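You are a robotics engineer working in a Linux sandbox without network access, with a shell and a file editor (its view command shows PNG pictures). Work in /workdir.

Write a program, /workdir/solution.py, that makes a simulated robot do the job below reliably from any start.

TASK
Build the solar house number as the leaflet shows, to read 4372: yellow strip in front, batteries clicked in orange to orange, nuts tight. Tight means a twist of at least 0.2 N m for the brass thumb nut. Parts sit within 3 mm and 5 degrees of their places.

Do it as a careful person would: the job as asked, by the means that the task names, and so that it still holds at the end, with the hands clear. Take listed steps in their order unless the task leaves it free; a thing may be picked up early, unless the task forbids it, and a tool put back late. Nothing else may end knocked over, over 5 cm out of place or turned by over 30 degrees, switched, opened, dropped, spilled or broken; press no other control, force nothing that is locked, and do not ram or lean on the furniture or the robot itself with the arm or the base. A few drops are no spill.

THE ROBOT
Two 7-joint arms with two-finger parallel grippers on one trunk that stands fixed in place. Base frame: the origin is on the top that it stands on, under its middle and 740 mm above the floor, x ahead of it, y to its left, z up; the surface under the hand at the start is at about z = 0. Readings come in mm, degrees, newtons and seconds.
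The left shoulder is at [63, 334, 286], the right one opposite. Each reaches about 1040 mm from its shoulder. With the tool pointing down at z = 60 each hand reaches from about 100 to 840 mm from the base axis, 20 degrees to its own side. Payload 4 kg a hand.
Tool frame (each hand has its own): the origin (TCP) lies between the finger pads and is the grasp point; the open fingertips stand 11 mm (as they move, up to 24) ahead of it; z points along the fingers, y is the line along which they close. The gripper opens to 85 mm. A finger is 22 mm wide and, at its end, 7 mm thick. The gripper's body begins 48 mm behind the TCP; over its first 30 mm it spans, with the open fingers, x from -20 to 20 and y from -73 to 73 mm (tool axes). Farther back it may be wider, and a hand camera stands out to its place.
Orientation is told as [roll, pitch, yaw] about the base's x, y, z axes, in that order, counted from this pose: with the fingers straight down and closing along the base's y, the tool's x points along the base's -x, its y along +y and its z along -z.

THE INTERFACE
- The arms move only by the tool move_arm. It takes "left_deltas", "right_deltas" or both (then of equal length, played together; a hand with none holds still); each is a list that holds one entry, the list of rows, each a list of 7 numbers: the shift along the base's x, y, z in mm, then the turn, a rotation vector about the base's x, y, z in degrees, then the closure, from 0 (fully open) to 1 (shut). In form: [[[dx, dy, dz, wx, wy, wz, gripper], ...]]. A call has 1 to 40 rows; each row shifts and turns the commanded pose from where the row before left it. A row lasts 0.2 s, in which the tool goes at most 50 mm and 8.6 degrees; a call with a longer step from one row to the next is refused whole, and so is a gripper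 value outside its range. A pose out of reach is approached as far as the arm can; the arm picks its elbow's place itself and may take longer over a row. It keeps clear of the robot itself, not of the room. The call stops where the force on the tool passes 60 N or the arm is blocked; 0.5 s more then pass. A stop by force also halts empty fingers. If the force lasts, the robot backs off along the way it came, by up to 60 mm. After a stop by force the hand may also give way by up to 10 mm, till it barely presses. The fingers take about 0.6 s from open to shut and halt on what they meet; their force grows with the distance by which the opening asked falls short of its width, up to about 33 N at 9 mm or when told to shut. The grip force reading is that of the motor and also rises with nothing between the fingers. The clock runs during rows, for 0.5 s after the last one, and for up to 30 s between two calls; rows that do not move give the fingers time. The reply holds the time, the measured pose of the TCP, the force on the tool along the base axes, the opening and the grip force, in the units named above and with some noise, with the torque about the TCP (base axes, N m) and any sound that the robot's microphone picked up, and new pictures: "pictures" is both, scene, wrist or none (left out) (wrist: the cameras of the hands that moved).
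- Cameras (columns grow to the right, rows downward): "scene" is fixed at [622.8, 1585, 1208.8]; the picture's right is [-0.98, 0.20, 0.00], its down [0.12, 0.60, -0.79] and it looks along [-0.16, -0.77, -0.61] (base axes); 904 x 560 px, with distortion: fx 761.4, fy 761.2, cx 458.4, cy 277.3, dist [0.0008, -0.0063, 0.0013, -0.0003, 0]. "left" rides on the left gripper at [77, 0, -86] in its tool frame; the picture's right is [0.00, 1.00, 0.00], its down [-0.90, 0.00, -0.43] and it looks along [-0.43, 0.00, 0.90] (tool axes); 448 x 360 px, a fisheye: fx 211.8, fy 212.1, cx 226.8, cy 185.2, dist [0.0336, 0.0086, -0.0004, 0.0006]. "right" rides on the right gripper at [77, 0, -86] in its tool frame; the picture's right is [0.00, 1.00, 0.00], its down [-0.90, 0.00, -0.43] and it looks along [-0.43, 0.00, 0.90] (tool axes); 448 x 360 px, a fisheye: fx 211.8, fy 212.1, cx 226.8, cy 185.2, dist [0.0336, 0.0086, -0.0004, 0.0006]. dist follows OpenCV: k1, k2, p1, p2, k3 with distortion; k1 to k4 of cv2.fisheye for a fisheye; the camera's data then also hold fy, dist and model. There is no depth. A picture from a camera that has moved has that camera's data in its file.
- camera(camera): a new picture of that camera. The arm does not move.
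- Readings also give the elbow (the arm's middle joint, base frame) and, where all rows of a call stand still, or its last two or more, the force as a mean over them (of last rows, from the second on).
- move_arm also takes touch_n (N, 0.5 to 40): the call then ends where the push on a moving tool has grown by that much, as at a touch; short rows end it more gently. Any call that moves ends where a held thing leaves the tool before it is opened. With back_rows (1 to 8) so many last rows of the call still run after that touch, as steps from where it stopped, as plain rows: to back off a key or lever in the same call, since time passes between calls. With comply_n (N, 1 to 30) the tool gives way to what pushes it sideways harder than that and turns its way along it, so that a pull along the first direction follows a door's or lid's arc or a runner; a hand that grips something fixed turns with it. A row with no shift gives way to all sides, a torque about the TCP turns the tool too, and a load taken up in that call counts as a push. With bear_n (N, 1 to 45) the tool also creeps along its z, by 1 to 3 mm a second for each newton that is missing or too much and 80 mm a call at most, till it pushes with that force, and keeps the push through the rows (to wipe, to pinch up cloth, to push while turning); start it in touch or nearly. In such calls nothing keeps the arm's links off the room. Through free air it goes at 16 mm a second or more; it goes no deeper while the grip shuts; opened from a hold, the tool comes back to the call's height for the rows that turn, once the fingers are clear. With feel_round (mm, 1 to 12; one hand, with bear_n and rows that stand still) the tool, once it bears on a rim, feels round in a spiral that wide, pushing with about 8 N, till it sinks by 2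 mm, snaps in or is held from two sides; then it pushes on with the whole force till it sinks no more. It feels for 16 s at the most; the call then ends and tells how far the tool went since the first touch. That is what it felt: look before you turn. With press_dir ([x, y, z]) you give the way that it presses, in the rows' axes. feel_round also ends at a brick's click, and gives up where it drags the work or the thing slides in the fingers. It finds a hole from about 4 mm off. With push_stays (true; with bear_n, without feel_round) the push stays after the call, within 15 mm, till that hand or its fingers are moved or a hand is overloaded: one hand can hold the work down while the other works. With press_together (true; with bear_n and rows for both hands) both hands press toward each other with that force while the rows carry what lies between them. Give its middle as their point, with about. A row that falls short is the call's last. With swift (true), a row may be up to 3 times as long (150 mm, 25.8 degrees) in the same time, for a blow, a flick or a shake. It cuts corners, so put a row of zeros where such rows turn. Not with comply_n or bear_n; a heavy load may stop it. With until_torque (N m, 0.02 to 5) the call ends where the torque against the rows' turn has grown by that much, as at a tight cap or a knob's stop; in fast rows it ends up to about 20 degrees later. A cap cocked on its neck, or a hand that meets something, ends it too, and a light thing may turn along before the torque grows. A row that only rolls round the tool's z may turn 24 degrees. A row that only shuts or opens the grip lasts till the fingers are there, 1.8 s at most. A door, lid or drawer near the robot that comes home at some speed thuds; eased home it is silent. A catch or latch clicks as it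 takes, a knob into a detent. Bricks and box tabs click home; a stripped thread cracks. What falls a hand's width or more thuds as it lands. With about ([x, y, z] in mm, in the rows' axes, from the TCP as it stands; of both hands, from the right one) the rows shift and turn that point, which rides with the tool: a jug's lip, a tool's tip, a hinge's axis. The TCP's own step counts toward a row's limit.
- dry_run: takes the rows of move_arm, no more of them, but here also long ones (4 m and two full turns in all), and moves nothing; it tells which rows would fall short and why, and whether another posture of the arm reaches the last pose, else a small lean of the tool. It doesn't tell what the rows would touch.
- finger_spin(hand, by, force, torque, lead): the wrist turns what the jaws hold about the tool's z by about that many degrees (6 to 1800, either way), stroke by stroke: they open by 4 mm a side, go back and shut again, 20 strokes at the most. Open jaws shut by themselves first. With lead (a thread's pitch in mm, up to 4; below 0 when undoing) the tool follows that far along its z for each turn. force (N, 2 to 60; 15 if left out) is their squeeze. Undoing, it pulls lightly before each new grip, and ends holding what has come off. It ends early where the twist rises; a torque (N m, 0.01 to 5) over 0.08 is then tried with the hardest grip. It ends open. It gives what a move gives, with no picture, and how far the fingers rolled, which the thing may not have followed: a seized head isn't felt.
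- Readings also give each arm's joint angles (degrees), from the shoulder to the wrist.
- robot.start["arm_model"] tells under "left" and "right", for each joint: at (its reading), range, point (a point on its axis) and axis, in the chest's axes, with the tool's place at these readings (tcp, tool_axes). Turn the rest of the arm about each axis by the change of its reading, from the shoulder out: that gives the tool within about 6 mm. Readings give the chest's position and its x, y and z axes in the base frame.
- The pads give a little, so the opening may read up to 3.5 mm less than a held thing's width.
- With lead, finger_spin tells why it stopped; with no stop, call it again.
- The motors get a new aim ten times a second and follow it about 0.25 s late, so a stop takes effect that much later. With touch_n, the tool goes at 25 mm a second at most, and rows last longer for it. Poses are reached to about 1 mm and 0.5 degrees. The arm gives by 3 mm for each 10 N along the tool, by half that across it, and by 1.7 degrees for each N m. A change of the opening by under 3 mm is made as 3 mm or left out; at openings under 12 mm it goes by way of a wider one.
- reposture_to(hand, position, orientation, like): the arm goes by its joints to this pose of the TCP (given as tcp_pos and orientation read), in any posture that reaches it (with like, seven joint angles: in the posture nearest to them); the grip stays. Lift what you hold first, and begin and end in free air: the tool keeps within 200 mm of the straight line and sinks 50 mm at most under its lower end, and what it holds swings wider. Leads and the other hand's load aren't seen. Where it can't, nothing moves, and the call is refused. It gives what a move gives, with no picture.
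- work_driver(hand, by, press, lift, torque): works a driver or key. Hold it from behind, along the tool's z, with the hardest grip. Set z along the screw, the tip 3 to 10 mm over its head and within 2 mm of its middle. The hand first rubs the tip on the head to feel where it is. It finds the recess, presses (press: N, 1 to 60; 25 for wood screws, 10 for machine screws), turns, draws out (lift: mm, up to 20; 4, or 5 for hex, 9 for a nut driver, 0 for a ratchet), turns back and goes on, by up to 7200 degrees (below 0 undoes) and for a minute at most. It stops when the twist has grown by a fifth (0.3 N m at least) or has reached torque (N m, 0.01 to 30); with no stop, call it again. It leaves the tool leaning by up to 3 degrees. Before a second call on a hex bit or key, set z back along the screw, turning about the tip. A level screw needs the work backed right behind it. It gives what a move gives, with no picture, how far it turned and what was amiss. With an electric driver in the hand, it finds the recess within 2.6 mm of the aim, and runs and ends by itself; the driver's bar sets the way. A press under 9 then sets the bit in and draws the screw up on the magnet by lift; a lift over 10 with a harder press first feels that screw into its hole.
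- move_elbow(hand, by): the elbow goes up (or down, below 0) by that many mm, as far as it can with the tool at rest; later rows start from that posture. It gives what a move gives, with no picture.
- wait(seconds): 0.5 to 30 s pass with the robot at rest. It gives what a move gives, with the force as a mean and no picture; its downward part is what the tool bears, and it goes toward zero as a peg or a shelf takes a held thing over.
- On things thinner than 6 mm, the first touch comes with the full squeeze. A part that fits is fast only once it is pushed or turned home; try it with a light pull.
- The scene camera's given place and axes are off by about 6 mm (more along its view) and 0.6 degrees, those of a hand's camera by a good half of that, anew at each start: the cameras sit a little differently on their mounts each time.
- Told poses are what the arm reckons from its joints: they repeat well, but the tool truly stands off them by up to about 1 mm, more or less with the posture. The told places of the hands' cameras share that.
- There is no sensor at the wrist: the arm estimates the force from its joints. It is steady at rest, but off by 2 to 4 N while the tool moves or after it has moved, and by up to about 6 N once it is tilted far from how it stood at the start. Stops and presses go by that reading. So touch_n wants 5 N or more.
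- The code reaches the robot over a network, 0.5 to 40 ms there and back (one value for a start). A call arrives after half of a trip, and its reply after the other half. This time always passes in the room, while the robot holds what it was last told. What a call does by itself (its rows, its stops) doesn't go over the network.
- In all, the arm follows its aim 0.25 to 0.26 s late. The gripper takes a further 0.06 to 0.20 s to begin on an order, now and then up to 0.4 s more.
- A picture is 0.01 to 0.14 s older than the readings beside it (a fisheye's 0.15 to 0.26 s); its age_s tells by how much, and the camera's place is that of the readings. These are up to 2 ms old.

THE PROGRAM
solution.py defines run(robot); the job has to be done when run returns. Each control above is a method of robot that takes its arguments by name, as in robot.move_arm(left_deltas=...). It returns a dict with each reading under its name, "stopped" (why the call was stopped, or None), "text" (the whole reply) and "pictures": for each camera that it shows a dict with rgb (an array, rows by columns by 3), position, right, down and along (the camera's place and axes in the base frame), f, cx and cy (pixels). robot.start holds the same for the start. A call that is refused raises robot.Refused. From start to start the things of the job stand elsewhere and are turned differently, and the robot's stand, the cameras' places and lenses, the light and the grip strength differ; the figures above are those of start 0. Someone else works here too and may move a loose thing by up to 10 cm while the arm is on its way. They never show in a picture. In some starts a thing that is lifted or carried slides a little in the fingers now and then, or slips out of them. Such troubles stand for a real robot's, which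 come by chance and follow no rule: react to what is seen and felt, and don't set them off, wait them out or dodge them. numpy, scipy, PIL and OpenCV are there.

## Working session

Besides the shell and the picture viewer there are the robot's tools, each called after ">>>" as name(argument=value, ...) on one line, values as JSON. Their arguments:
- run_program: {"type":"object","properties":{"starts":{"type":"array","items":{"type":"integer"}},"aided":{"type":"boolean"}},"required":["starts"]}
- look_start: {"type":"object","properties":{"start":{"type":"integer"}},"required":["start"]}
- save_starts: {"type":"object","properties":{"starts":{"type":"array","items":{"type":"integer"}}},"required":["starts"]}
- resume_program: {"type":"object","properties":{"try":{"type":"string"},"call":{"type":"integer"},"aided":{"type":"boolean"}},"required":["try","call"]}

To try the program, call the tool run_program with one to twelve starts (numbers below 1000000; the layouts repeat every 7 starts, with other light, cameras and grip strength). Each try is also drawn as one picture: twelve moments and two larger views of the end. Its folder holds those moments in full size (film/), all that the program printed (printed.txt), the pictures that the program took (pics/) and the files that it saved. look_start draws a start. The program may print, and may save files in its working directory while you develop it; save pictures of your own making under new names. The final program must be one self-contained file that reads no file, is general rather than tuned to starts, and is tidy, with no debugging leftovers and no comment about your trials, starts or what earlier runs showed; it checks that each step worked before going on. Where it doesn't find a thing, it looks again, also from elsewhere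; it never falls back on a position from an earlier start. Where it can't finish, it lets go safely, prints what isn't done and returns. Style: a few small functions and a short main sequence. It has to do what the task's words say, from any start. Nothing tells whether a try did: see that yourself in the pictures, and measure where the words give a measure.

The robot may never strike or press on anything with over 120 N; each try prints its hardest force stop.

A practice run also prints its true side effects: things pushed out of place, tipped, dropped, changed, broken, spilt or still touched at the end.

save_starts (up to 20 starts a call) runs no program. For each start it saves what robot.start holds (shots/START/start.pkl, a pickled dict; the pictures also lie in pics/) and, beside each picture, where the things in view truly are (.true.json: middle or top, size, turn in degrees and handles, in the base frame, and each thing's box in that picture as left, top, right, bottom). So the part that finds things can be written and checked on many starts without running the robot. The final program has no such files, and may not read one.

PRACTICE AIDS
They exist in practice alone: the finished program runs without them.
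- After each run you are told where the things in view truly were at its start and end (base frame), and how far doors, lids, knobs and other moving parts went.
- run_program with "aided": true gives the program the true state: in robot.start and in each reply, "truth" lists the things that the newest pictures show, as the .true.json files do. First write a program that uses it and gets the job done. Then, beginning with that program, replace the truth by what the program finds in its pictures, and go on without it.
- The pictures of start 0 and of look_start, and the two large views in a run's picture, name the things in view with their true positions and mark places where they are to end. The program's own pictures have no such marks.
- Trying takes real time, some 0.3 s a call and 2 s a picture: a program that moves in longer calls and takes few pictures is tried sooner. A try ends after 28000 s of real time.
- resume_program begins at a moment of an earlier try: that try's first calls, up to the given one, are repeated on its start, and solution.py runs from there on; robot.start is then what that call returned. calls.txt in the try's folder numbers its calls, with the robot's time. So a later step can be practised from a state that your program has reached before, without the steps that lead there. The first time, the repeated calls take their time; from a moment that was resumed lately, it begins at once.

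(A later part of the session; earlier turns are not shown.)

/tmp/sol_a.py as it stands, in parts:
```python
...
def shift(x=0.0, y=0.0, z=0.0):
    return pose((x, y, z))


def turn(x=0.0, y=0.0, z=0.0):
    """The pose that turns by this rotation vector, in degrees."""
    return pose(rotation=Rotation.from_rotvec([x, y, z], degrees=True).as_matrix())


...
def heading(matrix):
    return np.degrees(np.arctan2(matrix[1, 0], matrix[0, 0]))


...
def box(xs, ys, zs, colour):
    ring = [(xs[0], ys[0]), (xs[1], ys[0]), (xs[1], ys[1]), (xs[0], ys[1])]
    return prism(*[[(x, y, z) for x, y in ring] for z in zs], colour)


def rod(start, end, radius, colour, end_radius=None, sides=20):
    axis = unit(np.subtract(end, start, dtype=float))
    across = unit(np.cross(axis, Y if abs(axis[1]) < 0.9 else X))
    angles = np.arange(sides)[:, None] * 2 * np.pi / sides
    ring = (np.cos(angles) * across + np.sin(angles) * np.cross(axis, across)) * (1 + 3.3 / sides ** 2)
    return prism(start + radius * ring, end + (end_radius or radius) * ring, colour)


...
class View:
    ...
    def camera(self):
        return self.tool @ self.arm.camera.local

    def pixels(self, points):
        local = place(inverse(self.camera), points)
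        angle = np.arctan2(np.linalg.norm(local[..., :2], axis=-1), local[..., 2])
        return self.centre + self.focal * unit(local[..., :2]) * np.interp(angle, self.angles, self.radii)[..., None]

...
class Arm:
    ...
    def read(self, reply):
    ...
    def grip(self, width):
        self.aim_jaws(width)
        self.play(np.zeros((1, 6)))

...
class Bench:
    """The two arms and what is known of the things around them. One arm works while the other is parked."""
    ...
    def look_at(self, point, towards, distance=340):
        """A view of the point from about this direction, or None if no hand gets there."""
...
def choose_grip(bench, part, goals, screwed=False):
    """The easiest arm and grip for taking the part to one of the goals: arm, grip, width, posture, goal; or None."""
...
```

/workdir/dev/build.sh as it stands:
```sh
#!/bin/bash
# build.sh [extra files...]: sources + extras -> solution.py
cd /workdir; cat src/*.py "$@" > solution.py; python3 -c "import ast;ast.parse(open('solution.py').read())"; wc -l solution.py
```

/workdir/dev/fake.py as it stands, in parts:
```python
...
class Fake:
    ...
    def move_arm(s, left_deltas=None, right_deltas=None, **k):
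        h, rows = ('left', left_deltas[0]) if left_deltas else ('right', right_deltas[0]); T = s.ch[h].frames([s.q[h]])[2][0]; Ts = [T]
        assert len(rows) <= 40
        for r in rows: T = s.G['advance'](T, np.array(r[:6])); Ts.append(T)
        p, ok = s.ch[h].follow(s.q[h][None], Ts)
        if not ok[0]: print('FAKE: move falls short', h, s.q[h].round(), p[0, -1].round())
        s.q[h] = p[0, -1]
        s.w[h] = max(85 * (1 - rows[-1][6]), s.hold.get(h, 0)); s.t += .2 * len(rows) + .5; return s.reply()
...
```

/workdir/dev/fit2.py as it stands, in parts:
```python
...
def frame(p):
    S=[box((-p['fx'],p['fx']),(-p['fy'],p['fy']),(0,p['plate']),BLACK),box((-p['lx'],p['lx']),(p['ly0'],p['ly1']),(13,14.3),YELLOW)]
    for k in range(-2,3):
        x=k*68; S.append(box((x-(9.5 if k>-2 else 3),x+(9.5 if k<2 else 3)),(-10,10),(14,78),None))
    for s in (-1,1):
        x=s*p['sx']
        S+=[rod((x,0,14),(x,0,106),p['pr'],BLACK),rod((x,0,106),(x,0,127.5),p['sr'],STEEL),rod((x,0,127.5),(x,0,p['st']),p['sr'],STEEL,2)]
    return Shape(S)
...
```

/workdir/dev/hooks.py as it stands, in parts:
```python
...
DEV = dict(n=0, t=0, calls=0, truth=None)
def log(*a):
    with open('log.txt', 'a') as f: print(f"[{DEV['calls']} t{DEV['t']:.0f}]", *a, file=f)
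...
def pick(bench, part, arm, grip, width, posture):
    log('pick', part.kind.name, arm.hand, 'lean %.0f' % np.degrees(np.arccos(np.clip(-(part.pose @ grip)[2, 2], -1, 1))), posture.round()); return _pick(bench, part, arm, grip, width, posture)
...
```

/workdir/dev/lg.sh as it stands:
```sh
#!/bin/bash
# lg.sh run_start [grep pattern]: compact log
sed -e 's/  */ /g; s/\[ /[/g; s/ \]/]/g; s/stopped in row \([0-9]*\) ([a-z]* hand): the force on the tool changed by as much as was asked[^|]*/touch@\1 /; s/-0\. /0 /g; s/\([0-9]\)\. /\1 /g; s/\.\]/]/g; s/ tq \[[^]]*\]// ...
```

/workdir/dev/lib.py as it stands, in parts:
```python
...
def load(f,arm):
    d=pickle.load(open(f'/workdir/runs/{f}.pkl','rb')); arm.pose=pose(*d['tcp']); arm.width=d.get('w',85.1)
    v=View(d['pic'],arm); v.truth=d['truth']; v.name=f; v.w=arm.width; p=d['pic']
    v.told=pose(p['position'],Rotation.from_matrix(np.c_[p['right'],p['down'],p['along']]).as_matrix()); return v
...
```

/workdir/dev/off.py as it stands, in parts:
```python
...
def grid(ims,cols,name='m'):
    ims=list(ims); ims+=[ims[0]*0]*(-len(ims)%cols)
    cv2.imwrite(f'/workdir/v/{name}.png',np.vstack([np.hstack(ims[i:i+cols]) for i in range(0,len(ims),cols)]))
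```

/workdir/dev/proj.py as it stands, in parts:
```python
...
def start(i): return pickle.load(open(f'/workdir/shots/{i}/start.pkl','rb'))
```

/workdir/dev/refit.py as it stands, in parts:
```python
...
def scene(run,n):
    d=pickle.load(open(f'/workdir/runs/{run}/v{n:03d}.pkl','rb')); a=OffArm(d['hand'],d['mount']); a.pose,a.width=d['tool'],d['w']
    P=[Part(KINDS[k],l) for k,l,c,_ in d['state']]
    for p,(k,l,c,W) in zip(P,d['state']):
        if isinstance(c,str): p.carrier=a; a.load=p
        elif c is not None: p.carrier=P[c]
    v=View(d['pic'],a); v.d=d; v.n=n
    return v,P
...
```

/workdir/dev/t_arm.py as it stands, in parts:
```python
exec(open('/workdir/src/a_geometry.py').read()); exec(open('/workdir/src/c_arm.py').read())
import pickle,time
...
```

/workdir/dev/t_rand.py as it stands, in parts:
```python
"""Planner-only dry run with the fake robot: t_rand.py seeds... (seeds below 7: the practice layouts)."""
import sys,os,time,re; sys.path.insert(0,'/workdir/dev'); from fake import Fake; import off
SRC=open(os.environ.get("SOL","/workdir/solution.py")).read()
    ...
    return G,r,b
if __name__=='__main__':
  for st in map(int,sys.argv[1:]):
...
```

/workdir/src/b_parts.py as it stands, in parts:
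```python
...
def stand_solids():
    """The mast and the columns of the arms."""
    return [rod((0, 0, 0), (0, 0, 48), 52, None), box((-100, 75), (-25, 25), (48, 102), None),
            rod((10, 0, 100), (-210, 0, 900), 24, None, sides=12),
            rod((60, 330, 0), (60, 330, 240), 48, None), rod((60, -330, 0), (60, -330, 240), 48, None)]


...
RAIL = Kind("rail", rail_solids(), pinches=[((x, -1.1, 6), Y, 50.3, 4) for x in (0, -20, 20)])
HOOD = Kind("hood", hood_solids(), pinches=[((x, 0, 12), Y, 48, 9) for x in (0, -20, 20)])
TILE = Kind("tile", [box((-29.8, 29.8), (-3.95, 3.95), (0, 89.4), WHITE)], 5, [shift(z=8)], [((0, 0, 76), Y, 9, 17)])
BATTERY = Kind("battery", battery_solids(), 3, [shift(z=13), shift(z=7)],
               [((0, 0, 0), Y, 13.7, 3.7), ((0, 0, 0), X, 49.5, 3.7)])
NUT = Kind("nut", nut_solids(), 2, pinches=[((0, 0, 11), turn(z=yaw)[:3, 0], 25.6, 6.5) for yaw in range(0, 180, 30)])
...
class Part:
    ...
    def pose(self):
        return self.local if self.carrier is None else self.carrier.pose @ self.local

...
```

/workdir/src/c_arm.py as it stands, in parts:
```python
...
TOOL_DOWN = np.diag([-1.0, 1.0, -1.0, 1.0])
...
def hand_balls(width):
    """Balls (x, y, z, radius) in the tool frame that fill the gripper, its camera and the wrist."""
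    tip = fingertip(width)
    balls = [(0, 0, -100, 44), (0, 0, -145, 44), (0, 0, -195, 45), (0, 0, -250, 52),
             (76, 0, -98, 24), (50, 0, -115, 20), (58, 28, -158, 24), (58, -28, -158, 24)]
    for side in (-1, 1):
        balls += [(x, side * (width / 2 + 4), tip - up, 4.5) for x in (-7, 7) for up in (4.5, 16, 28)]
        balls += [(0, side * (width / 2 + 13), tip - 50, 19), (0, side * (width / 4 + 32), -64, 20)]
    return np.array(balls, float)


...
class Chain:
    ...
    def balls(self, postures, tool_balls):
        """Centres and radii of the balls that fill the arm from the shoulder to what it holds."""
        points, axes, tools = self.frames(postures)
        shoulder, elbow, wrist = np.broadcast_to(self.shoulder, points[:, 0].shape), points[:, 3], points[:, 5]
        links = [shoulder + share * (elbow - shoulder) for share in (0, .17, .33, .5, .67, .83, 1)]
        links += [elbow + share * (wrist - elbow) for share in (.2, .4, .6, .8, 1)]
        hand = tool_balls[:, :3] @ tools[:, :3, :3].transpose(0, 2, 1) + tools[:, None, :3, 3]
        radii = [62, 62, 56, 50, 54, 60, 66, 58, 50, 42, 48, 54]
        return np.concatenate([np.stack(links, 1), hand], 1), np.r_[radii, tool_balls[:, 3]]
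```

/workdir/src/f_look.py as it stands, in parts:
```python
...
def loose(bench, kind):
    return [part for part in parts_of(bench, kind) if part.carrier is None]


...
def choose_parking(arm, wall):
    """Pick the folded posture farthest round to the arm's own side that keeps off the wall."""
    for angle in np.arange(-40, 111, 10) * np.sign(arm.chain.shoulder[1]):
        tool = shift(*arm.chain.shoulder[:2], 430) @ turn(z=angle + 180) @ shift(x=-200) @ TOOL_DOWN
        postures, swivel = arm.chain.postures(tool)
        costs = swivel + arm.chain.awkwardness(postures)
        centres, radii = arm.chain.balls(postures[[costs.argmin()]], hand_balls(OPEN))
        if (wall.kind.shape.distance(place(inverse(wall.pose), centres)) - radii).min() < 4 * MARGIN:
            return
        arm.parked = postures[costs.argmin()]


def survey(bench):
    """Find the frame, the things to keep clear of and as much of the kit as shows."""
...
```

View /workdir/runs/021_start2/film.png

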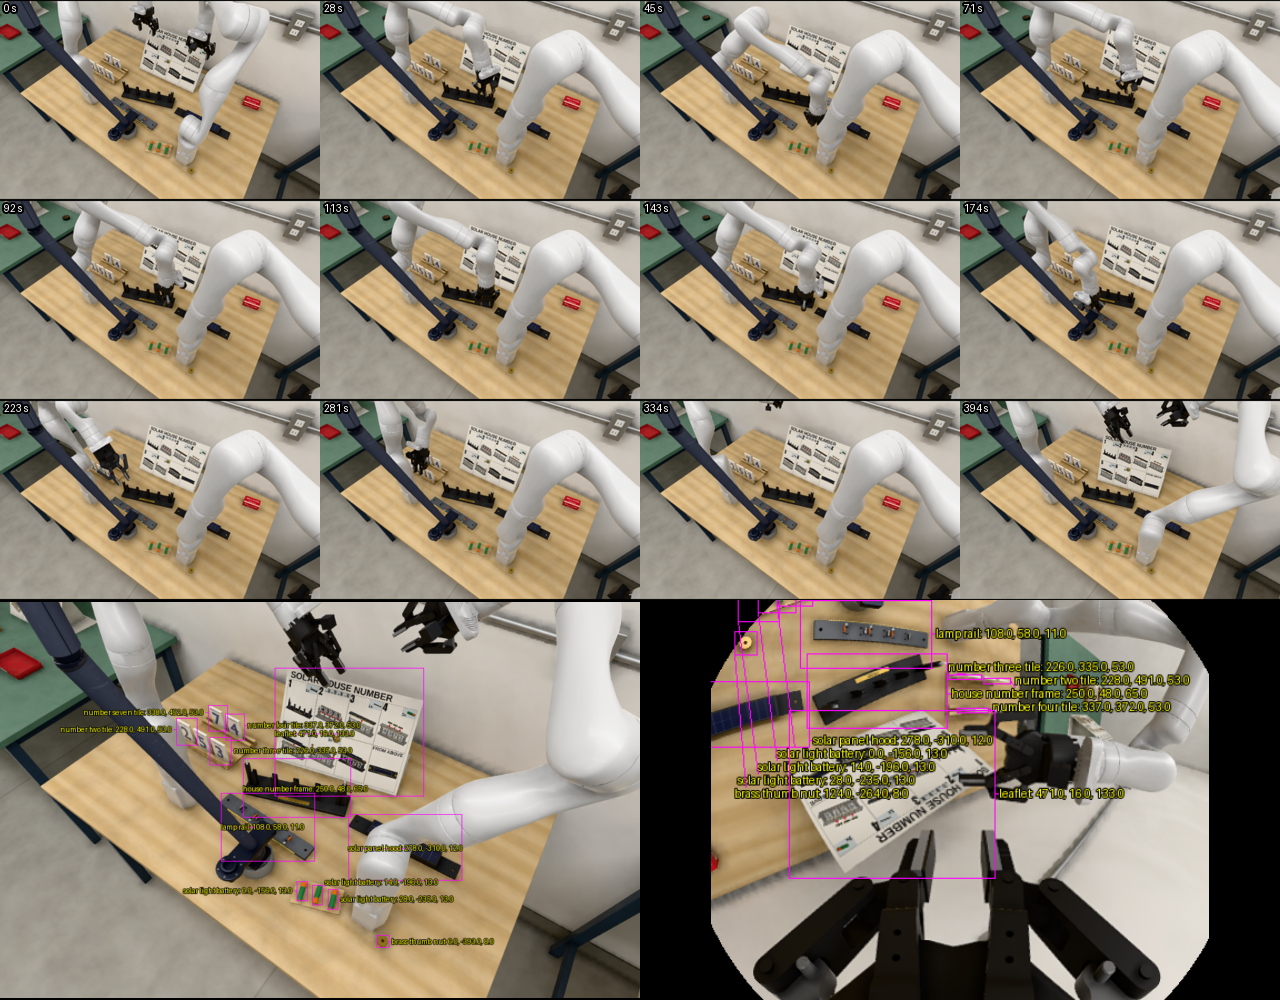

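```bash
cd /workdir; dev/lg.sh 020_start6 . 170 | sed -n '/===== battery 3/,/===== hood/p' | grep -v -e route; python3 - <<'E'
def sub(f,a,b):
    s=open(f).read(); assert s.count(a)==1,(f,a,s.count(a)); open(f,'w').write(s.replace(a,b))
sub('src/c_arm.py','radii = [62, 62, 56, 50, 54, 60, 66, 58, 50, 42, 48, 54]','radii = [62, 64, 66, 60, 58, 60, 66, 58, 50, 42, 48, 54]')
sub('src/c_arm.py','(0, 0, -250, 52)','(0, 0, -250, 56)')
sub('src/b_parts.py','box((-100, 75), (-25, 25), (48, 102), None)','box((-100, 80), (-30, 30), (48, 112), None)')
sub('src/b_parts.py','rod((60, 330, 0), (60, 330, 240), 48, None), rod((60, -330, 0), (60, -330, 240), 48, None)]','''*[rod((60, y, z), (60, y, 240), radius, None) for y in (330, -330) for z, radius in ((0, 50), (50, 64))]]''')
sub('src/f_look.py','''    """Pick the folded posture farthest round to the arm's own side that keeps off the wall."""
    for angle in np.arange(-40, 111, 10) * np.sign(arm.chain.shoulder[1]):
        tool = shift(*arm.chain.shoulder[:2], 430) @ turn(z=angle + 180) @ shift(x=-200) @ TOOL_DOWN
''','''    """Pick the posture farthest round and out to the arm's own side that keeps off the wall."""
    side = np.sign(arm.chain.shoulder[1])
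    for angle, radius in [(angle, 200) for angle in range(-40, 111, 10)] + [(110, 290), (110, 380)]:
        tool = shift(*arm.chain.shoulder[:2], 430) @ turn(z=side * angle + 180) @ shift(x=-radius) @ TOOL_DOWN
''')
E
cat > dev/x2.py <<'E'

# ---- experiment: let parts fall during the lift and picture how they lie
def run(robot):
    b = Bench(robot); survey(b); g = np.random.default_rng(int(abs(robot.start['pictures']['left']['f']) * 1000))
    global rise
    _rise = rise
    def dropping(arm):
        k = g.integers(1, 5); pace = g.uniform(25, 35); w = float(arm.width); part = arm.load; arm.load = None
        rows = [[0, 0, pace, 0, 0, 0, 1.0 if i < k else 1 - (w + 4) / 85] for i in range(5)]
        arm.closure = rows[-1][-1]; arm.read(robot.move_arm(**{arm.hand + '_deltas': [rows]})); b.parts.remove(part); log('DROP', part.kind.name, part.digit, 'row', k)
    todo = [(TILE, d) for d in '4372'] + [(NUT, None)] * 2 + [(BATTERY, None)] * 2 + [([RAIL, HOOD][g.integers(2)], None)]
    for kind, digit in todo:
        try:
            c = [p for p in loose(b, kind) if p.digit in (digit, None) and not hasattr(p, 'tried')]
            if not c: continue
            part = sorted(c, key=lambda p: p.digit != digit)[0]; part.tried = True; where = part.pose
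            plan = choose_grip(b, part, [where])
            if not plan: log('no plan', kind.name); continue
            rise = dropping
            try: pick(b, part, *plan[:4])
            finally: rise = _rise
            arm = b.active; arm.grip(85); _rise(arm); front = -b.frame.pose[:3, 1]; side = b.frame.pose[:3, 0]; ns = []
            for towards in (Z, Z + 0.7 * front, Z - 0.35 * front + 0.6 * side, Z - 0.35 * front - 0.6 * side):
                b.arms, keep = [arm], b.arms; other = keep[arm is keep[0]]; b.other = lambda a: other
                try: v = b.look_at(np.r_[where[:2, 3], 0], towards, 320)
                finally: b.arms = keep; del b.other
                if v: ns.append(v.number)
            T = [t for t in DEV['truth'] if kind.name in t['name'] and 'rack' not in t['name'] and (not digit or dict(zip('4372', 'four three seven two'.split()))[part.digit or digit] in t['name'])]
            log('CASE', kind.name, part.digit, where[:2, 3].round().tolist(), round(heading(where)), ns, [(t['centre'], t['yaw'], t['tilt']) for t in T])
        except (Setback, Missing) as e:
            log('skip', e)
            with contextlib.suppress(Setback): b.active.load = None; b.active.grip(b.active.width + 10); _rise(b.active)
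E
dev/build.sh dev/hooks.py dev/x2.py
```

```text
[186 t343] ===== battery 3
[186 t343] pick battery left lean 0 [79 13 0 114 0 53 92]
[191 t356] fit v40 battery 0.81 d[-0.7 0.2 0 0 0 -0.3] err [0.5 -0.7 0] yaw -0.1 tilt 0
[193 t358] fit v41 battery 0.72 d[0.5 -0.5 0 0 0 6] err [0.9 -1.2 0] yaw 6.0 tilt 0
[201 t377] fit v42 battery 0.81 d[-0.6 -0.1 -0.3 0 -0.2 0] err [0.9 -0.1 -0.8] yaw 0.1 tilt 1
[201 t377] fit v42 frame 0.81 d[0.5 0 0 0 0 0.1] err [-0.7 1.4 -0.5] yaw -0.0 tilt 0 ; rail 0.99 d[-0.1 -0.4 0 0 0 -0.1] err [-0.1 2 0.1] yaw 0.2 tilt 0
[204 t380] fit v43 battery 0.64 d[-0.3 0 -0.1 0 -0.1 0] err [1 0.2 -0.6] yaw 0.1 tilt 1
[204 t380] fit v43 frame 0.74 d[-0.1 -0.1 0 0 0 -0.1] err [-0.6 1.3 -0.5] yaw -0.1 tilt 0 ; rail 0.99 d[-0.2 0 0.2 0 0 0] err [-0.2 1.9 0.2] yaw 0.1 tilt 0
[208 t385] reply left [334 240.8 154.5] f [0.1, -1.6, -2.0] w 13.7 | touch@6 | 
[209 t386] reply left [334.5 240.6 153.7] f [-0.3, -1.5, -2.0] w 13.7 | touch@4 | 
[209 t386] touch 9 height 8.71 aside before [-0.04 0.49] after [0.06 0.19] f [-0.3 -1.5 -2]
[212 t388] fit v44 battery 0.82 d[-0.3 0 -0.1 0 0.1 -0] err [2.2 0.6 -0.7] yaw 0.2 tilt 4
[212 t388] fit v44 frame 0.84 d[0.2 -0.3 0 0 0 -0] err [-0.3 1.5 -0.5] yaw -0.1 tilt 0 ; rail 0.98 d[-0.1 0 -0.1 0 0 -0] err [0 2 0.2] yaw 0.1 tilt 0
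[216 t394] reply left [334.4 239.1 147.6] f [-2.6, -1.2, -1.3] w 13.7 | touch@9 | 
[217 t396] reply left [334.5 239.1 147.3] f [-1.7, -1.8, -0.7] w 13.7 | touch@3 | 
[217 t396] touch 9 height 2.50 aside before [-0.91 0.31] after [0.09 -0.19] f [-1.7 -1.8 -0.7]
[222 t402] reply left [335.3 240.6 154.6] f [-0.2, -1.9, 3.0] w 0.0 | touch@11 | heard: snap
[222 t402] touch 38 height -0.81 aside before [0.35 -0.12] after [0.85 0.28] f [-0.2 -1.9 3]
[225 t404] ===== hood
1464 solution.py
```

>>> run_program(starts=[7,8,9,10,11,12,13], aided=true)

```text
start 7: the program ran to its end; ended at 358 s after 185 calls; force stops 0; side effects: none; picture: runs/022_start7/film.png
truly, at the start (base frame, mm): house number frame middle [395.0, 189.0, 65.0], turned -132.0 degrees; number four tile middle [659.0, 382.0, 53.0], turned -119.0 degrees; number three tile middle [545.0, 403.0, 53.0], turned -119.0 degrees; number seven tile middle [699.0, 452.0, 53.0], turned -119.0 degrees; number two tile middle [622.0, 539.0, 53.0], turned -119.0 degrees; lamp rail middle [260.0, 303.0, 11.0], turned -137.0 degrees; solar panel hood middle [186.0, -129.0, 12.0], turned -129.0 degrees; solar light battery middle [166.0, 15.0, 13.0], turned -55.0 degrees; solar light battery middle [132.0, -10.0, 13.0], turned 125.0 degrees; solar light battery middle [97.0, -34.0, 13.0], turned -55.0 degrees; brass thumb nut middle [50.0, 100.0, 8.0], turned -116.0 degrees; brass thumb nut middle [33.0, -153.0, 8.0], turned -134.0 degrees; leaflet middle [581.0, 19.0, 133.0], turned -134.0 degrees; number five tile middle [583.0, 471.0, 53.0], turned -119.0 degrees; cell rest middle [132.0, -10.0, 4.0], turned -145.0 degrees; grooved tile rack middle [632.0, 444.0, 11.0], turned -119.0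 degrees
truly, at the end (base frame, mm): house number frame middle [395.0, 189.0, 65.0], turned -132.0 degrees; number four tile middle [660.0, 383.0, 53.0], turned -122.0 degrees; number three tile middle [545.0, 401.0, 53.0], turned -120.0 degrees; number seven tile middle [700.0, 452.0, 53.0], turned -120.0 degrees; number two tile middle [585.0, 561.0, 17.0], turned -120.0 degrees; lamp rail middle [260.0, 303.0, 11.0], turned -137.0 degrees; solar panel hood middle [187.0, -132.0, 12.0], turned -127.0 degrees; solar light battery middle [148.0, 3.0, 13.0], turned -55.0 degrees; solar light battery middle [132.0, -9.0, 13.0], turned 125.0 degrees; solar light battery middle [98.0, -34.0, 13.0], turned -55.0 degrees; brass thumb nut middle [50.0, 100.0, 8.0], turned -98.0 degrees; brass thumb nut middle [33.0, -153.0, 8.0], turned -134.0 degrees; cell rest middle [132.0, -9.0, 4.0], turned -145.0 degrees; leaflet middle [581.0, 19.0, 133.0], turned -134.0 degrees; wall plug box middle [219.0, -431.0, 20.0], turned -128.0 degrees

start 8: the program ran to its end; ended at 395 s after 208 calls; force stops 0; side effects: none; picture: runs/022_start8/film.png
truly, at the start (base frame, mm): house number frame middle [365.0, 244.0, 65.0], turned -134.0 degrees; number four tile middle [468.0, 540.0, 53.0], turned -150.0 degrees; number three tile middle [381.0, 617.0, 53.0], turned -150.0 degrees; number seven tile middle [538.0, 580.0, 53.0], turned -150.0 degrees; number two tile middle [516.0, 695.0, 53.0], turned -150.0 degrees; lamp rail middle [262.0, 361.0, 11.0], turned -128.0 degrees; solar panel hood middle [126.0, -31.0, 12.0], turned -144.0 degrees; solar light battery middle [135.0, 179.0, 13.0], turned -33.0 degrees; solar light battery middle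 [113.0, 144.0, 13.0], turned 147.0 degrees; solar light battery middle [90.0, 109.0, 13.0], turned -33.0 degrees; brass thumb nut middle [1.0, 106.0, 8.0], turned -107.0 degrees; brass thumb nut middle [-91.0, 75.0, 8.0], turned -109.0 degrees; leaflet middle [579.0, 106.0, 133.0], turned -114.0 degrees; number five tile middle [448.0, 656.0, 53.0], turned -150.0 degrees; grooved tile rack middle [476.0, 608.0, 11.0], turned -150.0 degrees; cell rest middle [113.0, 144.0, 4.0], turned -123.0 degrees
truly, at the end (base frame, mm):

start 9: the program ran to its end; ended at 384 s after 193 calls; force stops 0; side effects: sign cell0 on the floor; picture: runs/022_start9/film.png
truly, at the start (base frame, mm): house number frame middle [250.0, 48.0, 65.0], turned -72.0 degrees; number four tile middle [337.0, 372.0, 53.0], turned -91.0 degrees; number three tile middle [226.0, 336.0, 53.0], turned -91.0 degrees; number seven tile middle [338.0, 452.0, 53.0], turned -91.0 degrees; number two tile middle [228.0, 492.0, 53.0], turned -91.0 degrees; lamp rail middle [108.0, 58.0, 11.0], turned -92.0 degrees; solar panel hood middle [278.0, -310.0, 12.0], turned -87.0 degrees; solar light battery middle [0.0, -156.0, 13.0], turned 19.0 degrees; solar light battery middle [14.0, -196.0, 13.0], turned -161.0 degrees; solar light battery middle [28.0, -235.0, 13.0], turned 19.0 degrees; brass thumb nut middle [124.0, -264.0, 8.0], turned -116.0 degrees; brass thumb nut middle [6.0, -393.0, 8.0], turned -109.0 degrees; leaflet middle [531.0, 50.0, 133.0], turned -88.0 degrees; wall plug box middle [560.0, -500.0, 20.0], turned -83.0 degrees; number five tile middle [227.0, 414.0, 53.0], turned -91.0 degrees; grooved tile rack middle [283.0, 413.0, 11.0], turned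 -91.0 degrees
truly, at the end (base frame, mm): house number frame middle [250.0, 48.0, 65.0], turned -72.0 degrees; number four tile middle [337.0, 372.0, 53.0], turned -91.0 degrees; number three tile middle [226.0, 335.0, 53.0], turned -91.0 degrees; number seven tile middle [337.0, 451.0, 53.0], turned -91.0 degrees; number two tile middle [228.0, 499.0, 53.0], turned -91.0 degrees; lamp rail middle [108.0, 58.0, 11.0], turned -92.0 degrees; solar panel hood middle [281.0, -303.0, 12.0], turned -94.0 degrees; solar light battery middle [14.0, -196.0, 13.0], turned -161.0 degrees; solar light battery middle [42.0, -276.0, 7.0], turned 19.0 degrees; brass thumb nut middle [78.0, -210.0, 8.0], turned -93.0 degrees; brass thumb nut middle [6.0, -393.0, 8.0], turned -109.0 degrees; cell rest middle [14.0, -196.0, 4.0], turned -71.0 degrees; leaflet middle [531.0, 50.0, 133.0], turned -88.0 degrees

start 10: the program ran to its end; ended at 359 s after 187 calls; force stops 0; side effects: none; picture: runs/022_start10/film.png
truly, at the start (base frame, mm): house number frame middle [301.0, 294.0, 65.0], turned -89.0 degrees; number four tile middle [314.0, 611.0, 53.0], turned -105.0 degrees; number three tile middle [198.0, 604.0, 53.0], turned -105.0 degrees; number seven tile middle [335.0, 688.0, 53.0], turned -105.0 degrees; number two tile middle [239.0, 754.0, 53.0], turned -105.0 degrees; lamp rail middle [176.0, 300.0, 11.0], turned -97.0 degrees; solar panel hood middle [349.0, -108.0, 12.0], turned -108.0 degrees; solar light battery middle [112.0, 78.0, 13.0], turned 33.0 degrees; solar light battery middle [135.0, 42.0, 13.0], turned -147.0 degrees; solar light battery middle [158.0, 7.0, 13.0], turned 33.0 degrees; brass thumb nut middle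 [140.0, -104.0, 8.0], turned -104.0 degrees; brass thumb nut middle [225.0, -186.0, 8.0], turned -69.0 degrees; number five tile middle [219.0, 679.0, 53.0], turned -105.0 degrees; grooved tile rack middle [272.0, 664.0, 11.0], turned -105.0 degrees; leaflet middle [545.0, 413.0, 133.0], turned -107.0 degrees; cell rest middle [135.0, 42.0, 4.0], turned -57.0 degrees
truly, at the end (base frame, mm): house number frame middle [301.0, 294.0, 65.0], turned -89.0 degrees; number four tile middle [315.0, 613.0, 53.0], turned -104.0 degrees; number three tile middle [201.0, 614.0, 53.0], turned -107.0 degrees; number seven tile middle [335.0, 689.0, 53.0], turned -107.0 degrees; number two tile middle [250.0, 757.0, 53.0], turned -105.0 degrees; lamp rail middle [176.0, 300.0, 11.0], turned -97.0 degrees; solar panel hood middle [349.0, -108.0, 12.0], turned -108.0 degrees; solar light battery middle [128.0, 57.0, 13.0], turned 33.0 degrees; solar light battery middle [135.0, 43.0, 13.0], turned -147.0 degrees; solar light battery middle [147.0, 32.0, 13.0], turned 33.0 degrees; brass thumb nut middle [140.0, -103.0, 8.0], turned -124.0 degrees; brass thumb nut middle [223.0, -184.0, 8.0], turned -71.0 degrees; cell rest middle [135.0, 42.0, 4.0], turned -57.0 degrees

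start 11: the program ran to its end; ended at 369 s after 181 calls; force stops 0; side effects: none; picture: runs/022_start11/film.png
truly, at the start (base frame, mm): house number frame middle [258.0, -32.0, 65.0], turned -83.0 degrees; number four tile middle [340.0, 306.0, 53.0], turned -64.0 degrees; number three tile middle [258.0, 224.0, 53.0], turned -64.0 degrees; number seven tile middle [304.0, 378.0, 53.0], turned -64.0 degrees; number two tile middle [189.0, 363.0, 53.0], turned -64.0 degrees; lamp rail middle [122.0, -38.0, 11.0], turned -102.0 degrees; solar panel hood middle [363.0, -407.0, 12.0], turned -113.0 degrees; solar light battery middle [185.0, -269.0, 13.0], turned -12.0 degrees; solar light battery middle [176.0, -310.0, 13.0], turned 168.0 degrees; solar light battery middle [168.0, -351.0, 13.0], turned -12.0 degrees; brass thumb nut middle [109.0, -456.0, 8.0], turned -107.0 degrees; brass thumb nut middle [208.0, -479.0, 8.0], turned -67.0 degrees; leaflet middle [526.0, -11.0, 133.0], turned -95.0 degrees; wall plug box middle [610.0, -600.0, 20.0], turned -83.0 degrees; cell rest middle [176.0, -310.0, 4.0], turned -102.0 degrees
truly, at the end (base frame, mm):

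start 12: the program ran to its end; ended at 401 s after 217 calls; force stops 0; side effects: none; picture: runs/022_start12/film.png
truly, at the start (base frame, mm): house number frame middle [340.0, 297.0, 65.0], turned -103.0 degrees; number four tile middle [224.0, 618.0, 53.0], turned -61.0 degrees; number three tile middle [147.0, 531.0, 53.0], turned -61.0 degrees; number seven tile middle [185.0, 687.0, 53.0], turned -61.0 degrees; number two tile middle [71.0, 667.0, 53.0], turned -61.0 degrees; lamp rail middle [200.0, 294.0, 11.0], turned -96.0 degrees; solar panel hood middle [314.0, -109.0, 12.0], turned -85.0 degrees; solar light battery middle [143.0, 68.0, 13.0], turned -15.0 degrees; solar light battery middle [132.0, 28.0, 13.0], turned 165.0 degrees; solar light battery middle [121.0, -13.0, 13.0], turned -15.0 degrees; brass thumb nut middle [174.0, -103.0, 8.0], turned -109.0 degrees; brass thumb nut middle [242.0, -108.0, 8.0], turned -98.0 degrees; leaflet middle [622.0, 347.0, 133.0], turned -93.0 degrees; cell rest middle [132.0, 28.0, 4.0], turned -105.0 degrees; number five tile middle [109.0, 599.0, 53.0], turned -61.0 degrees; grooved tile rack middle [157.0, 626.0, 11.0], turned -61.0 degrees
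truly, at the end (base frame, mm): house number frame middle [340.0, 297.0, 65.0], turned -103.0 degrees; number four tile middle [224.0, 620.0, 53.0], turned -60.0 degrees; number three tile middle [178.0, 466.0, 40.0], turned 11.0 degrees; number seven tile middle [214.0, 692.0, 53.0], turned -61.0 degrees; number two tile middle [71.0, 667.0, 53.0], turned -61.0 degrees; lamp rail middle [200.0, 294.0, 11.0], turned -96.0 degrees; solar panel hood middle [319.0, -108.0, 12.0], turned -84.0 degrees; solar light battery middle [153.0, 101.0, 7.0], turned -13.0 degrees; solar light battery middle [132.0, 28.0, 13.0], turned 165.0 degrees; solar light battery middle [121.0, -13.0, 13.0], turned -15.0 degrees; brass thumb nut middle [174.0, -102.0, 8.0], turned -107.0 degrees; brass thumb nut middle [292.0, -173.0, 13.0], turned 95.0 degrees; cell rest middle [132.0, 28.0, 4.0], turned -105.0 degrees

start 13: the program ran to its end; ended at 388 s after 203 calls; force stops 0; side effects: none; picture: runs/022_start13/film.png
truly, at the start (base frame, mm): house number frame middle [340.0, 304.0, 65.0], turned -95.0 degrees; number four tile middle [257.0, 585.0, 53.0], turned -89.0 degrees; number three tile middle [148.0, 544.0, 53.0], turned -89.0 degrees; number seven tile middle [255.0, 665.0, 53.0], turned -89.0 degrees; number two tile middle [144.0, 700.0, 53.0], turned -89.0 degrees; lamp rail middle [195.0, 316.0, 11.0], turned -73.0 degrees; solar panel hood middle [379.0, -105.0, 12.0], turned -78.0 degrees; solar light battery middle [113.0, 73.0, 13.0], turned 9.0 degrees; solar light battery middle [120.0, 32.0, 13.0], turned -171.0 degrees; solar light battery middle [126.0, -10.0, 13.0], turned 9.0 degrees; brass thumb nut middle [262.0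, -87.0, 8.0], turned -66.0 degrees; brass thumb nut middle [150.0, -129.0, 8.0], turned -104.0 degrees; leaflet middle [618.0, 450.0, 133.0], turned -82.0 degrees; grooved tile rack middle [201.0, 623.0, 11.0], turned -89.0 degrees; number five tile middle [146.0, 622.0, 53.0], turned -89.0 degrees; cell rest middle [120.0, 32.0, 4.0], turned -81.0 degrees
truly, at the end (base frame, mm): house number frame middle [340.0, 304.0, 65.0], turned -95.0 degrees; number four tile middle [246.0, 556.0, 61.0], turned -81.0 degrees; number three tile middle [148.0, 543.0, 53.0], turned -89.0 degrees; number seven tile middle [256.0, 668.0, 53.0], turned -88.0 degrees; number two tile middle [144.0, 700.0, 53.0], turned -89.0 degrees; lamp rail middle [195.0, 316.0, 11.0], turned -73.0 degrees; solar panel hood middle [378.0, -105.0, 12.0], turned -76.0 degrees; solar light battery middle [120.0, 32.0, 13.0], turned -171.0 degrees; solar light battery middle [142.0, -114.0, 7.0], turned 52.0 degrees; brass thumb nut middle [259.0, -87.0, 8.0], turned -84.0 degrees; brass thumb nut middle [153.0, -138.0, 8.0], turned -136.0 degrees; cell rest middle [120.0, 32.0, 4.0], turned -81.0 degrees; wall plug box middle [660.0, -250.0, 20.0], turned -83.0 degrees
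```

```bash
cd /workdir; for s in 7 8 9 10 11 12 13; do echo "--- $s"; dev/lg.sh 022_start$s 'DROP|CASE|skip|no plan|SETBACK' 260 | sed 's/^\[[0-9]* t[0-9]*\] //' | tr '\n' ' ' | sed 's/DROP \([a-z]*\) [A-Za-z0-9]* row \([0-9]\) CASE/\n r\2/g; s/\.0//g; s/, /,/g'; echo; done
```

```text
--- 7

 r1 tile 4 [660,383] -119 [11,12,13] [([660,383,53],-122,0)] 
 r3 tile 3 [545,403] -119 [16,17,18,19] [([545,401,53],-119,0)] 
 r4 tile 7 [700,452] -120 [22,23,24] [([700,452,53],-120,0)] 
 r3 tile 2 [622,540] -119 [27,28,29] [([585,561,17],-120,108)] 
 r3 nut None [51,100] -126 [32,33,34,35] [([50,100,8],-98,0),([33,-153,8],-134,0)] 
 r3 battery None [166,14] -55 [38,39,40,41] [([148,3,13],-54,169),([132,-9,13],126,7),([97,-34,13],-55,0)] 
 r4 battery None [132,-9] 126 [44,45,46,47] [([148,3,13],-55,168),([132,-9,13],125,24),([98,-34,13],-55,1)] 
 r4 hood None [186,-129] 51 [50,51,52,53] [([187,-132,12],-127,0)] 
--- 8

 r1 tile None [380,616] -150 [11,12,13,14] [([468,540,53],-150,0)] 
 r3 tile None [447,654] -150 [17,18,19,20] [([377,615,53],-152,0)] 
 r4 tile None [515,693] -150 [23,24,25] [([538,580,53],-150,0)] 
 r3 tile None [536,579] -150 [28,29,30,31] [([515,694,53],-149,0)] DROP nut None row 3 SETBACK no free way for the arm skip no free way for the arm DROP nut None row 3 SETBACK no free way for the arm skip no free way for the arm 
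 r4 battery None [91,107] -32 [42,43,44,45] [([135,179,13],-33,0),([113,144,13],147,0),([90,109,13],-33,0)] 
 r4 battery None [136,178] -33 [48,49,50,51] [([135,179,13],-33,0),([113,144,13],147,0),([90,109,13],-33,0)] 
 r2 hood None [126,-32] -144 [54,55,56,57] [([126,-31,12],-144,0)] 
--- 9

 r1 tile None [338,452] -90 [11,12,13,14] [([337,372,53],-91,0)] 
 r3 tile None [227,335] -91 [17,18,19] [([226,335,53],-91,0)] 
 r4 tile None [228,491] 89 [22,23,24,25] [([337,451,53],-91,0)] 
 r3 tile None [228,413] 90 [28,29,30,31] [([228,499,53],-91,0)] 
 r3 nut None [125,-264] -35 [34,35,36,37] [([78,-210,8],-93,0),([6,-393,8],-109,0)] DROP battery None row 3 SETBACK no free way for the arm skip no free way for the arm DROP battery None row 4 SETBACK no free way for the arm skip no free way for the arm 
 r4 hood None [279,-310] -87 [46,47] [([281,-303,12],-94,0)] 
--- 10

 r1 tile 4 [315,611] -106 [11,12,13,14] [([315,613,53],-104,0)] 
 r3 tile 3 [199,604] -106 [17,18,19,20] [([201,614,53],-107,0)] 
 r4 tile 7 [336,688] -106 [23,24,25,26] [([335,689,53],-107,0)] 
 r3 tile None [240,754] 75 [29,30,31,32] [([250,757,53],-105,14)] 
 r3 nut None [141,-104] -126 [35,36,37,38] [([140,-103,8],-124,0),([225,-186,8],-69,0)] 
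 r3 nut None [226,-186] -165 [41,42,43,44] [([140,-103,8],-124,0),([223,-184,8],-71,0)] 
 r4 battery None [159,8] 33 [47,48,49,50] [([112,77,13],34,0),([135,42,13],-146,10),([147,32,13],34,13)] DROP battery None row 4 SETBACK no free way for the arm skip no free way for the arm SETBACK no free way for the arm skip no free way for the arm 
--- 11

 r1 tile None [340,307] 116 [11,12,13,14] [([343,303,53],-63,0)] 
 r3 tile None [258,223] 116 [17,18,19,20] [([263,217,53],-64,0)] 
 r4 nut None [210,-479] 26 [23,24,25,26] [([109,-456,8],-107,0),([207,-479,8],-72,0)] 
 r3 nut None [112,-456] -126 [29,30,31,32] [([110,-455,8],-108,0),([207,-479,8],-72,0)] 
 r3 battery None [170,-352] -11 [35,36,37,38] [([185,-269,13],-12,0),([176,-310,13],168,0),([168,-351,13],-12,0)] 
 r3 battery None [187,-270] -12 [41,42,43] [([185,-269,13],-12,0),([176,-310,13],168,0),([168,-351,13],-12,0)] SETBACK the hood is no longer where it was skip the hood is no longer where it was 
--- 12

 r1 tile None [225,618] 119 [11,12,13,14] [([224,620,53],-60,0)] 
 r3 tile None [185,687] 119 [17,18,19,20] [([147,531,53],-61,0)] 
 r4 tile None [147,531] 119 [23,24,25,26] [([213,691,54],-61,40)] 
 r3 tile None [109,599] -61 [29,30,31,32] [([71,667,53],-61,0)] 
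 r3 nut None [242,-108] 117 [35,36,37,38] [([174,-103,8],-109,0),([293,-175,13],98,90)] 
 r3 nut None [175,-102] 117 [41,42,43,44] [([174,-102,8],-107,0),([293,-175,13],98,90)] 
 r4 battery None [123,-13] -14 [47,48,49,50] [([143,69,13],-15,0),([132,28,13],165,0),([121,-12,13],-15,0)] 
 r4 battery None [144,68] -15 [53,54,55,56] [([153,101,7],-13,22),([132,28,13],165,6),([121,-13,13],-15,2)] 
 r2 hood None [315,-109] -85 [59,60,61,62] [([319,-108,12],-84,0)] 
--- 13

 r1 tile None [148,545] 91 [11,12,13,14] [([257,585,53],-89,0)] 
 r3 tile None [255,665] 91 [17,18,19,20] [([148,543,53],-89,0)] 
 r4 tile None [257,585] 91 [23,24,25,26] [([256,668,53],-88,0)] 
 r3 tile None [146,623] 91 [29,30,31,32] [([144,700,53],-89,0)] DROP nut None row 3 SETBACK no free way for the arm skip no free way for the arm 
 r3 nut None [262,-87] -22 [38,39,40,41] [([259,-87,8],-84,0),([150,-130,8],-122,0)] 
 r4 battery None [114,73] 9 [44,45,46,47] [([81,274,7],12,90),([120,32,13],-171,0),([126,-10,13],9,0)] 
 r4 battery None [128,-10] 9 [50,51,52,53] [([81,274,7],12,90),([120,32,13],-171,1),([142,-114,7],52,134)] 
 r2 hood None [380,-105] -78 [56,57,58] [([378,-105,12],-76,0)] 
```

```bash
cd /workdir; cat > dev/cases.py <<'E'
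import sys,re; sys.path.insert(0,'/workdir/dev'); from refit import *
def cases(runs):
    for run in runs:
        for l in open(f'/workdir/runs/{run}/log.txt'):
            m=re.search(r'CASE (\w+) \S+ (\[.*?\]) (-?\d+) (\[.*?\])',l)
            if not m or not eval(m[4]): continue
            kind,where,ns=KINDS[m[1]],np.array(eval(m[2])),eval(m[4])
            T=[t for n in ns[::-1] for t in pickle.load(open(f'/workdir/runs/{run}/v{n:03d}.pkl','rb'))['truth'] or [] if kind.name in t['name'] and 'rack' not in t['name']]
            _,P=scene(run,ns[0]); T=[t for t in T if all(np.linalg.norm(p.pose[:2,3]-t['centre'][:2])>7 for p in P if p.kind is kind)]
            if T: yield run,kind,where,ns,min(T,key=lambda t:np.linalg.norm(t['centre'][:2]-where))
RUNS=['022_start%d'%s for s in range(7,14)]
if __name__=='__main__':
    ims=[]
    for run,kind,where,ns,t in cases(RUNS):
        odd=(t['tilt']>5 and kind is not BATTERY) or np.linalg.norm(t['centre'][:2]-where)>8
        if odd:
            print(run,kind.name,where,ns,t['centre'],t['yaw'],t['tilt'],t['size'] if 'size' in t else '')
            for n in (ns+ns)[:3]:
                v,P=scene(run,n); u=v.pixels(np.array(t['centre'],float)); r=int(212*(90 if kind in (TILE,HOOD) else 45)/np.linalg.norm(v.camera[:3,3]-t['centre']))
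                im=cv2.getRectSubPix(np.clip(v.image[:,:,::-1],0,255).astype(np.uint8),(2*r,2*r),tuple(map(float,u))); im=cv2.resize(im,(170,170),interpolation=cv2.INTER_CUBIC); cv2.putText(im,'%s:%d'%(run[9:],n),(3,14),0,.5,(0,0,255),1); ims.append(im)
    grid(ims,9)
E
python3 dev/cases.py
```

```text
022_start7 tile [622. 540.] [27, 28, 29] [585.0, 561.0, 17.0] -120.0 108 [60.0, 9.0, 90.0]
022_start7 battery [166.  14.] [38, 39, 40, 41] [148.0, 3.0, 13.0] -54.0 169 [50.0, 14.0, 14.0]
022_start8 tile [447. 654.] [17, 18, 19, 20] [443.0, 642.0, 53.0] -150.0 14 [60.0, 9.0, 90.0]
022_start8 tile [536. 579.] [28, 29, 30, 31] [530.0, 586.0, 53.0] -150.0 14 [60.0, 9.0, 90.0]
022_start9 nut [ 125. -264.] [34, 35, 36, 37] [78.0, -210.0, 8.0] -93.0 0 [26.0, 26.0, 16.0]
022_start10 tile [199. 604.] [17, 18, 19, 20] [201.0, 614.0, 53.0] -107.0 0 [60.0, 9.0, 90.0]
022_start10 tile [240. 754.] [29, 30, 31, 32] [250.0, 757.0, 53.0] -105.0 14 [60.0, 9.0, 90.0]
022_start10 battery [159.   8.] [47, 48, 49, 50] [147.0, 32.0, 13.0] 34.0 13 [50.0, 14.0, 14.0]
022_start12 tile [185. 687.] [17, 18, 19, 20] [213.0, 691.0, 54.0] -61.0 39 [60.0, 9.0, 90.0]
022_start12 tile [147. 531.] [23, 24, 25, 26] [178.0, 466.0, 40.0] 11.0 88 [60.0, 9.0, 90.0]
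022_start12 tile [109. 599.] [29, 30, 31, 32] [117.0, 602.0, 53.0] -61.0 14 [60.0, 9.0, 90.0]
022_start12 nut [ 242. -108.] [35, 36, 37, 38] [293.0, -175.0, 13.0] 98.0 90 [26.0, 26.0, 16.0]
022_start12 battery [144.  68.] [53, 54, 55, 56] [153.0, 101.0, 7.0] -13.0 22 [50.0, 14.0, 14.0]
022_start13 tile [257. 585.] [23, 24, 25, 26] [246.0, 556.0, 61.0] -81.0 33 [60.0, 9.0, 90.0]
022_start13 battery [114.  73.] [44, 45, 46, 47] [81.0, 274.0, 7.0] 12.0 90 [50.0, 14.0, 14.0]
022_start13 battery [128. -10.] [50, 51, 52, 53] [142.0, -114.0, 7.0] 52.0 134 [50.0, 14.0, 14.0]
```

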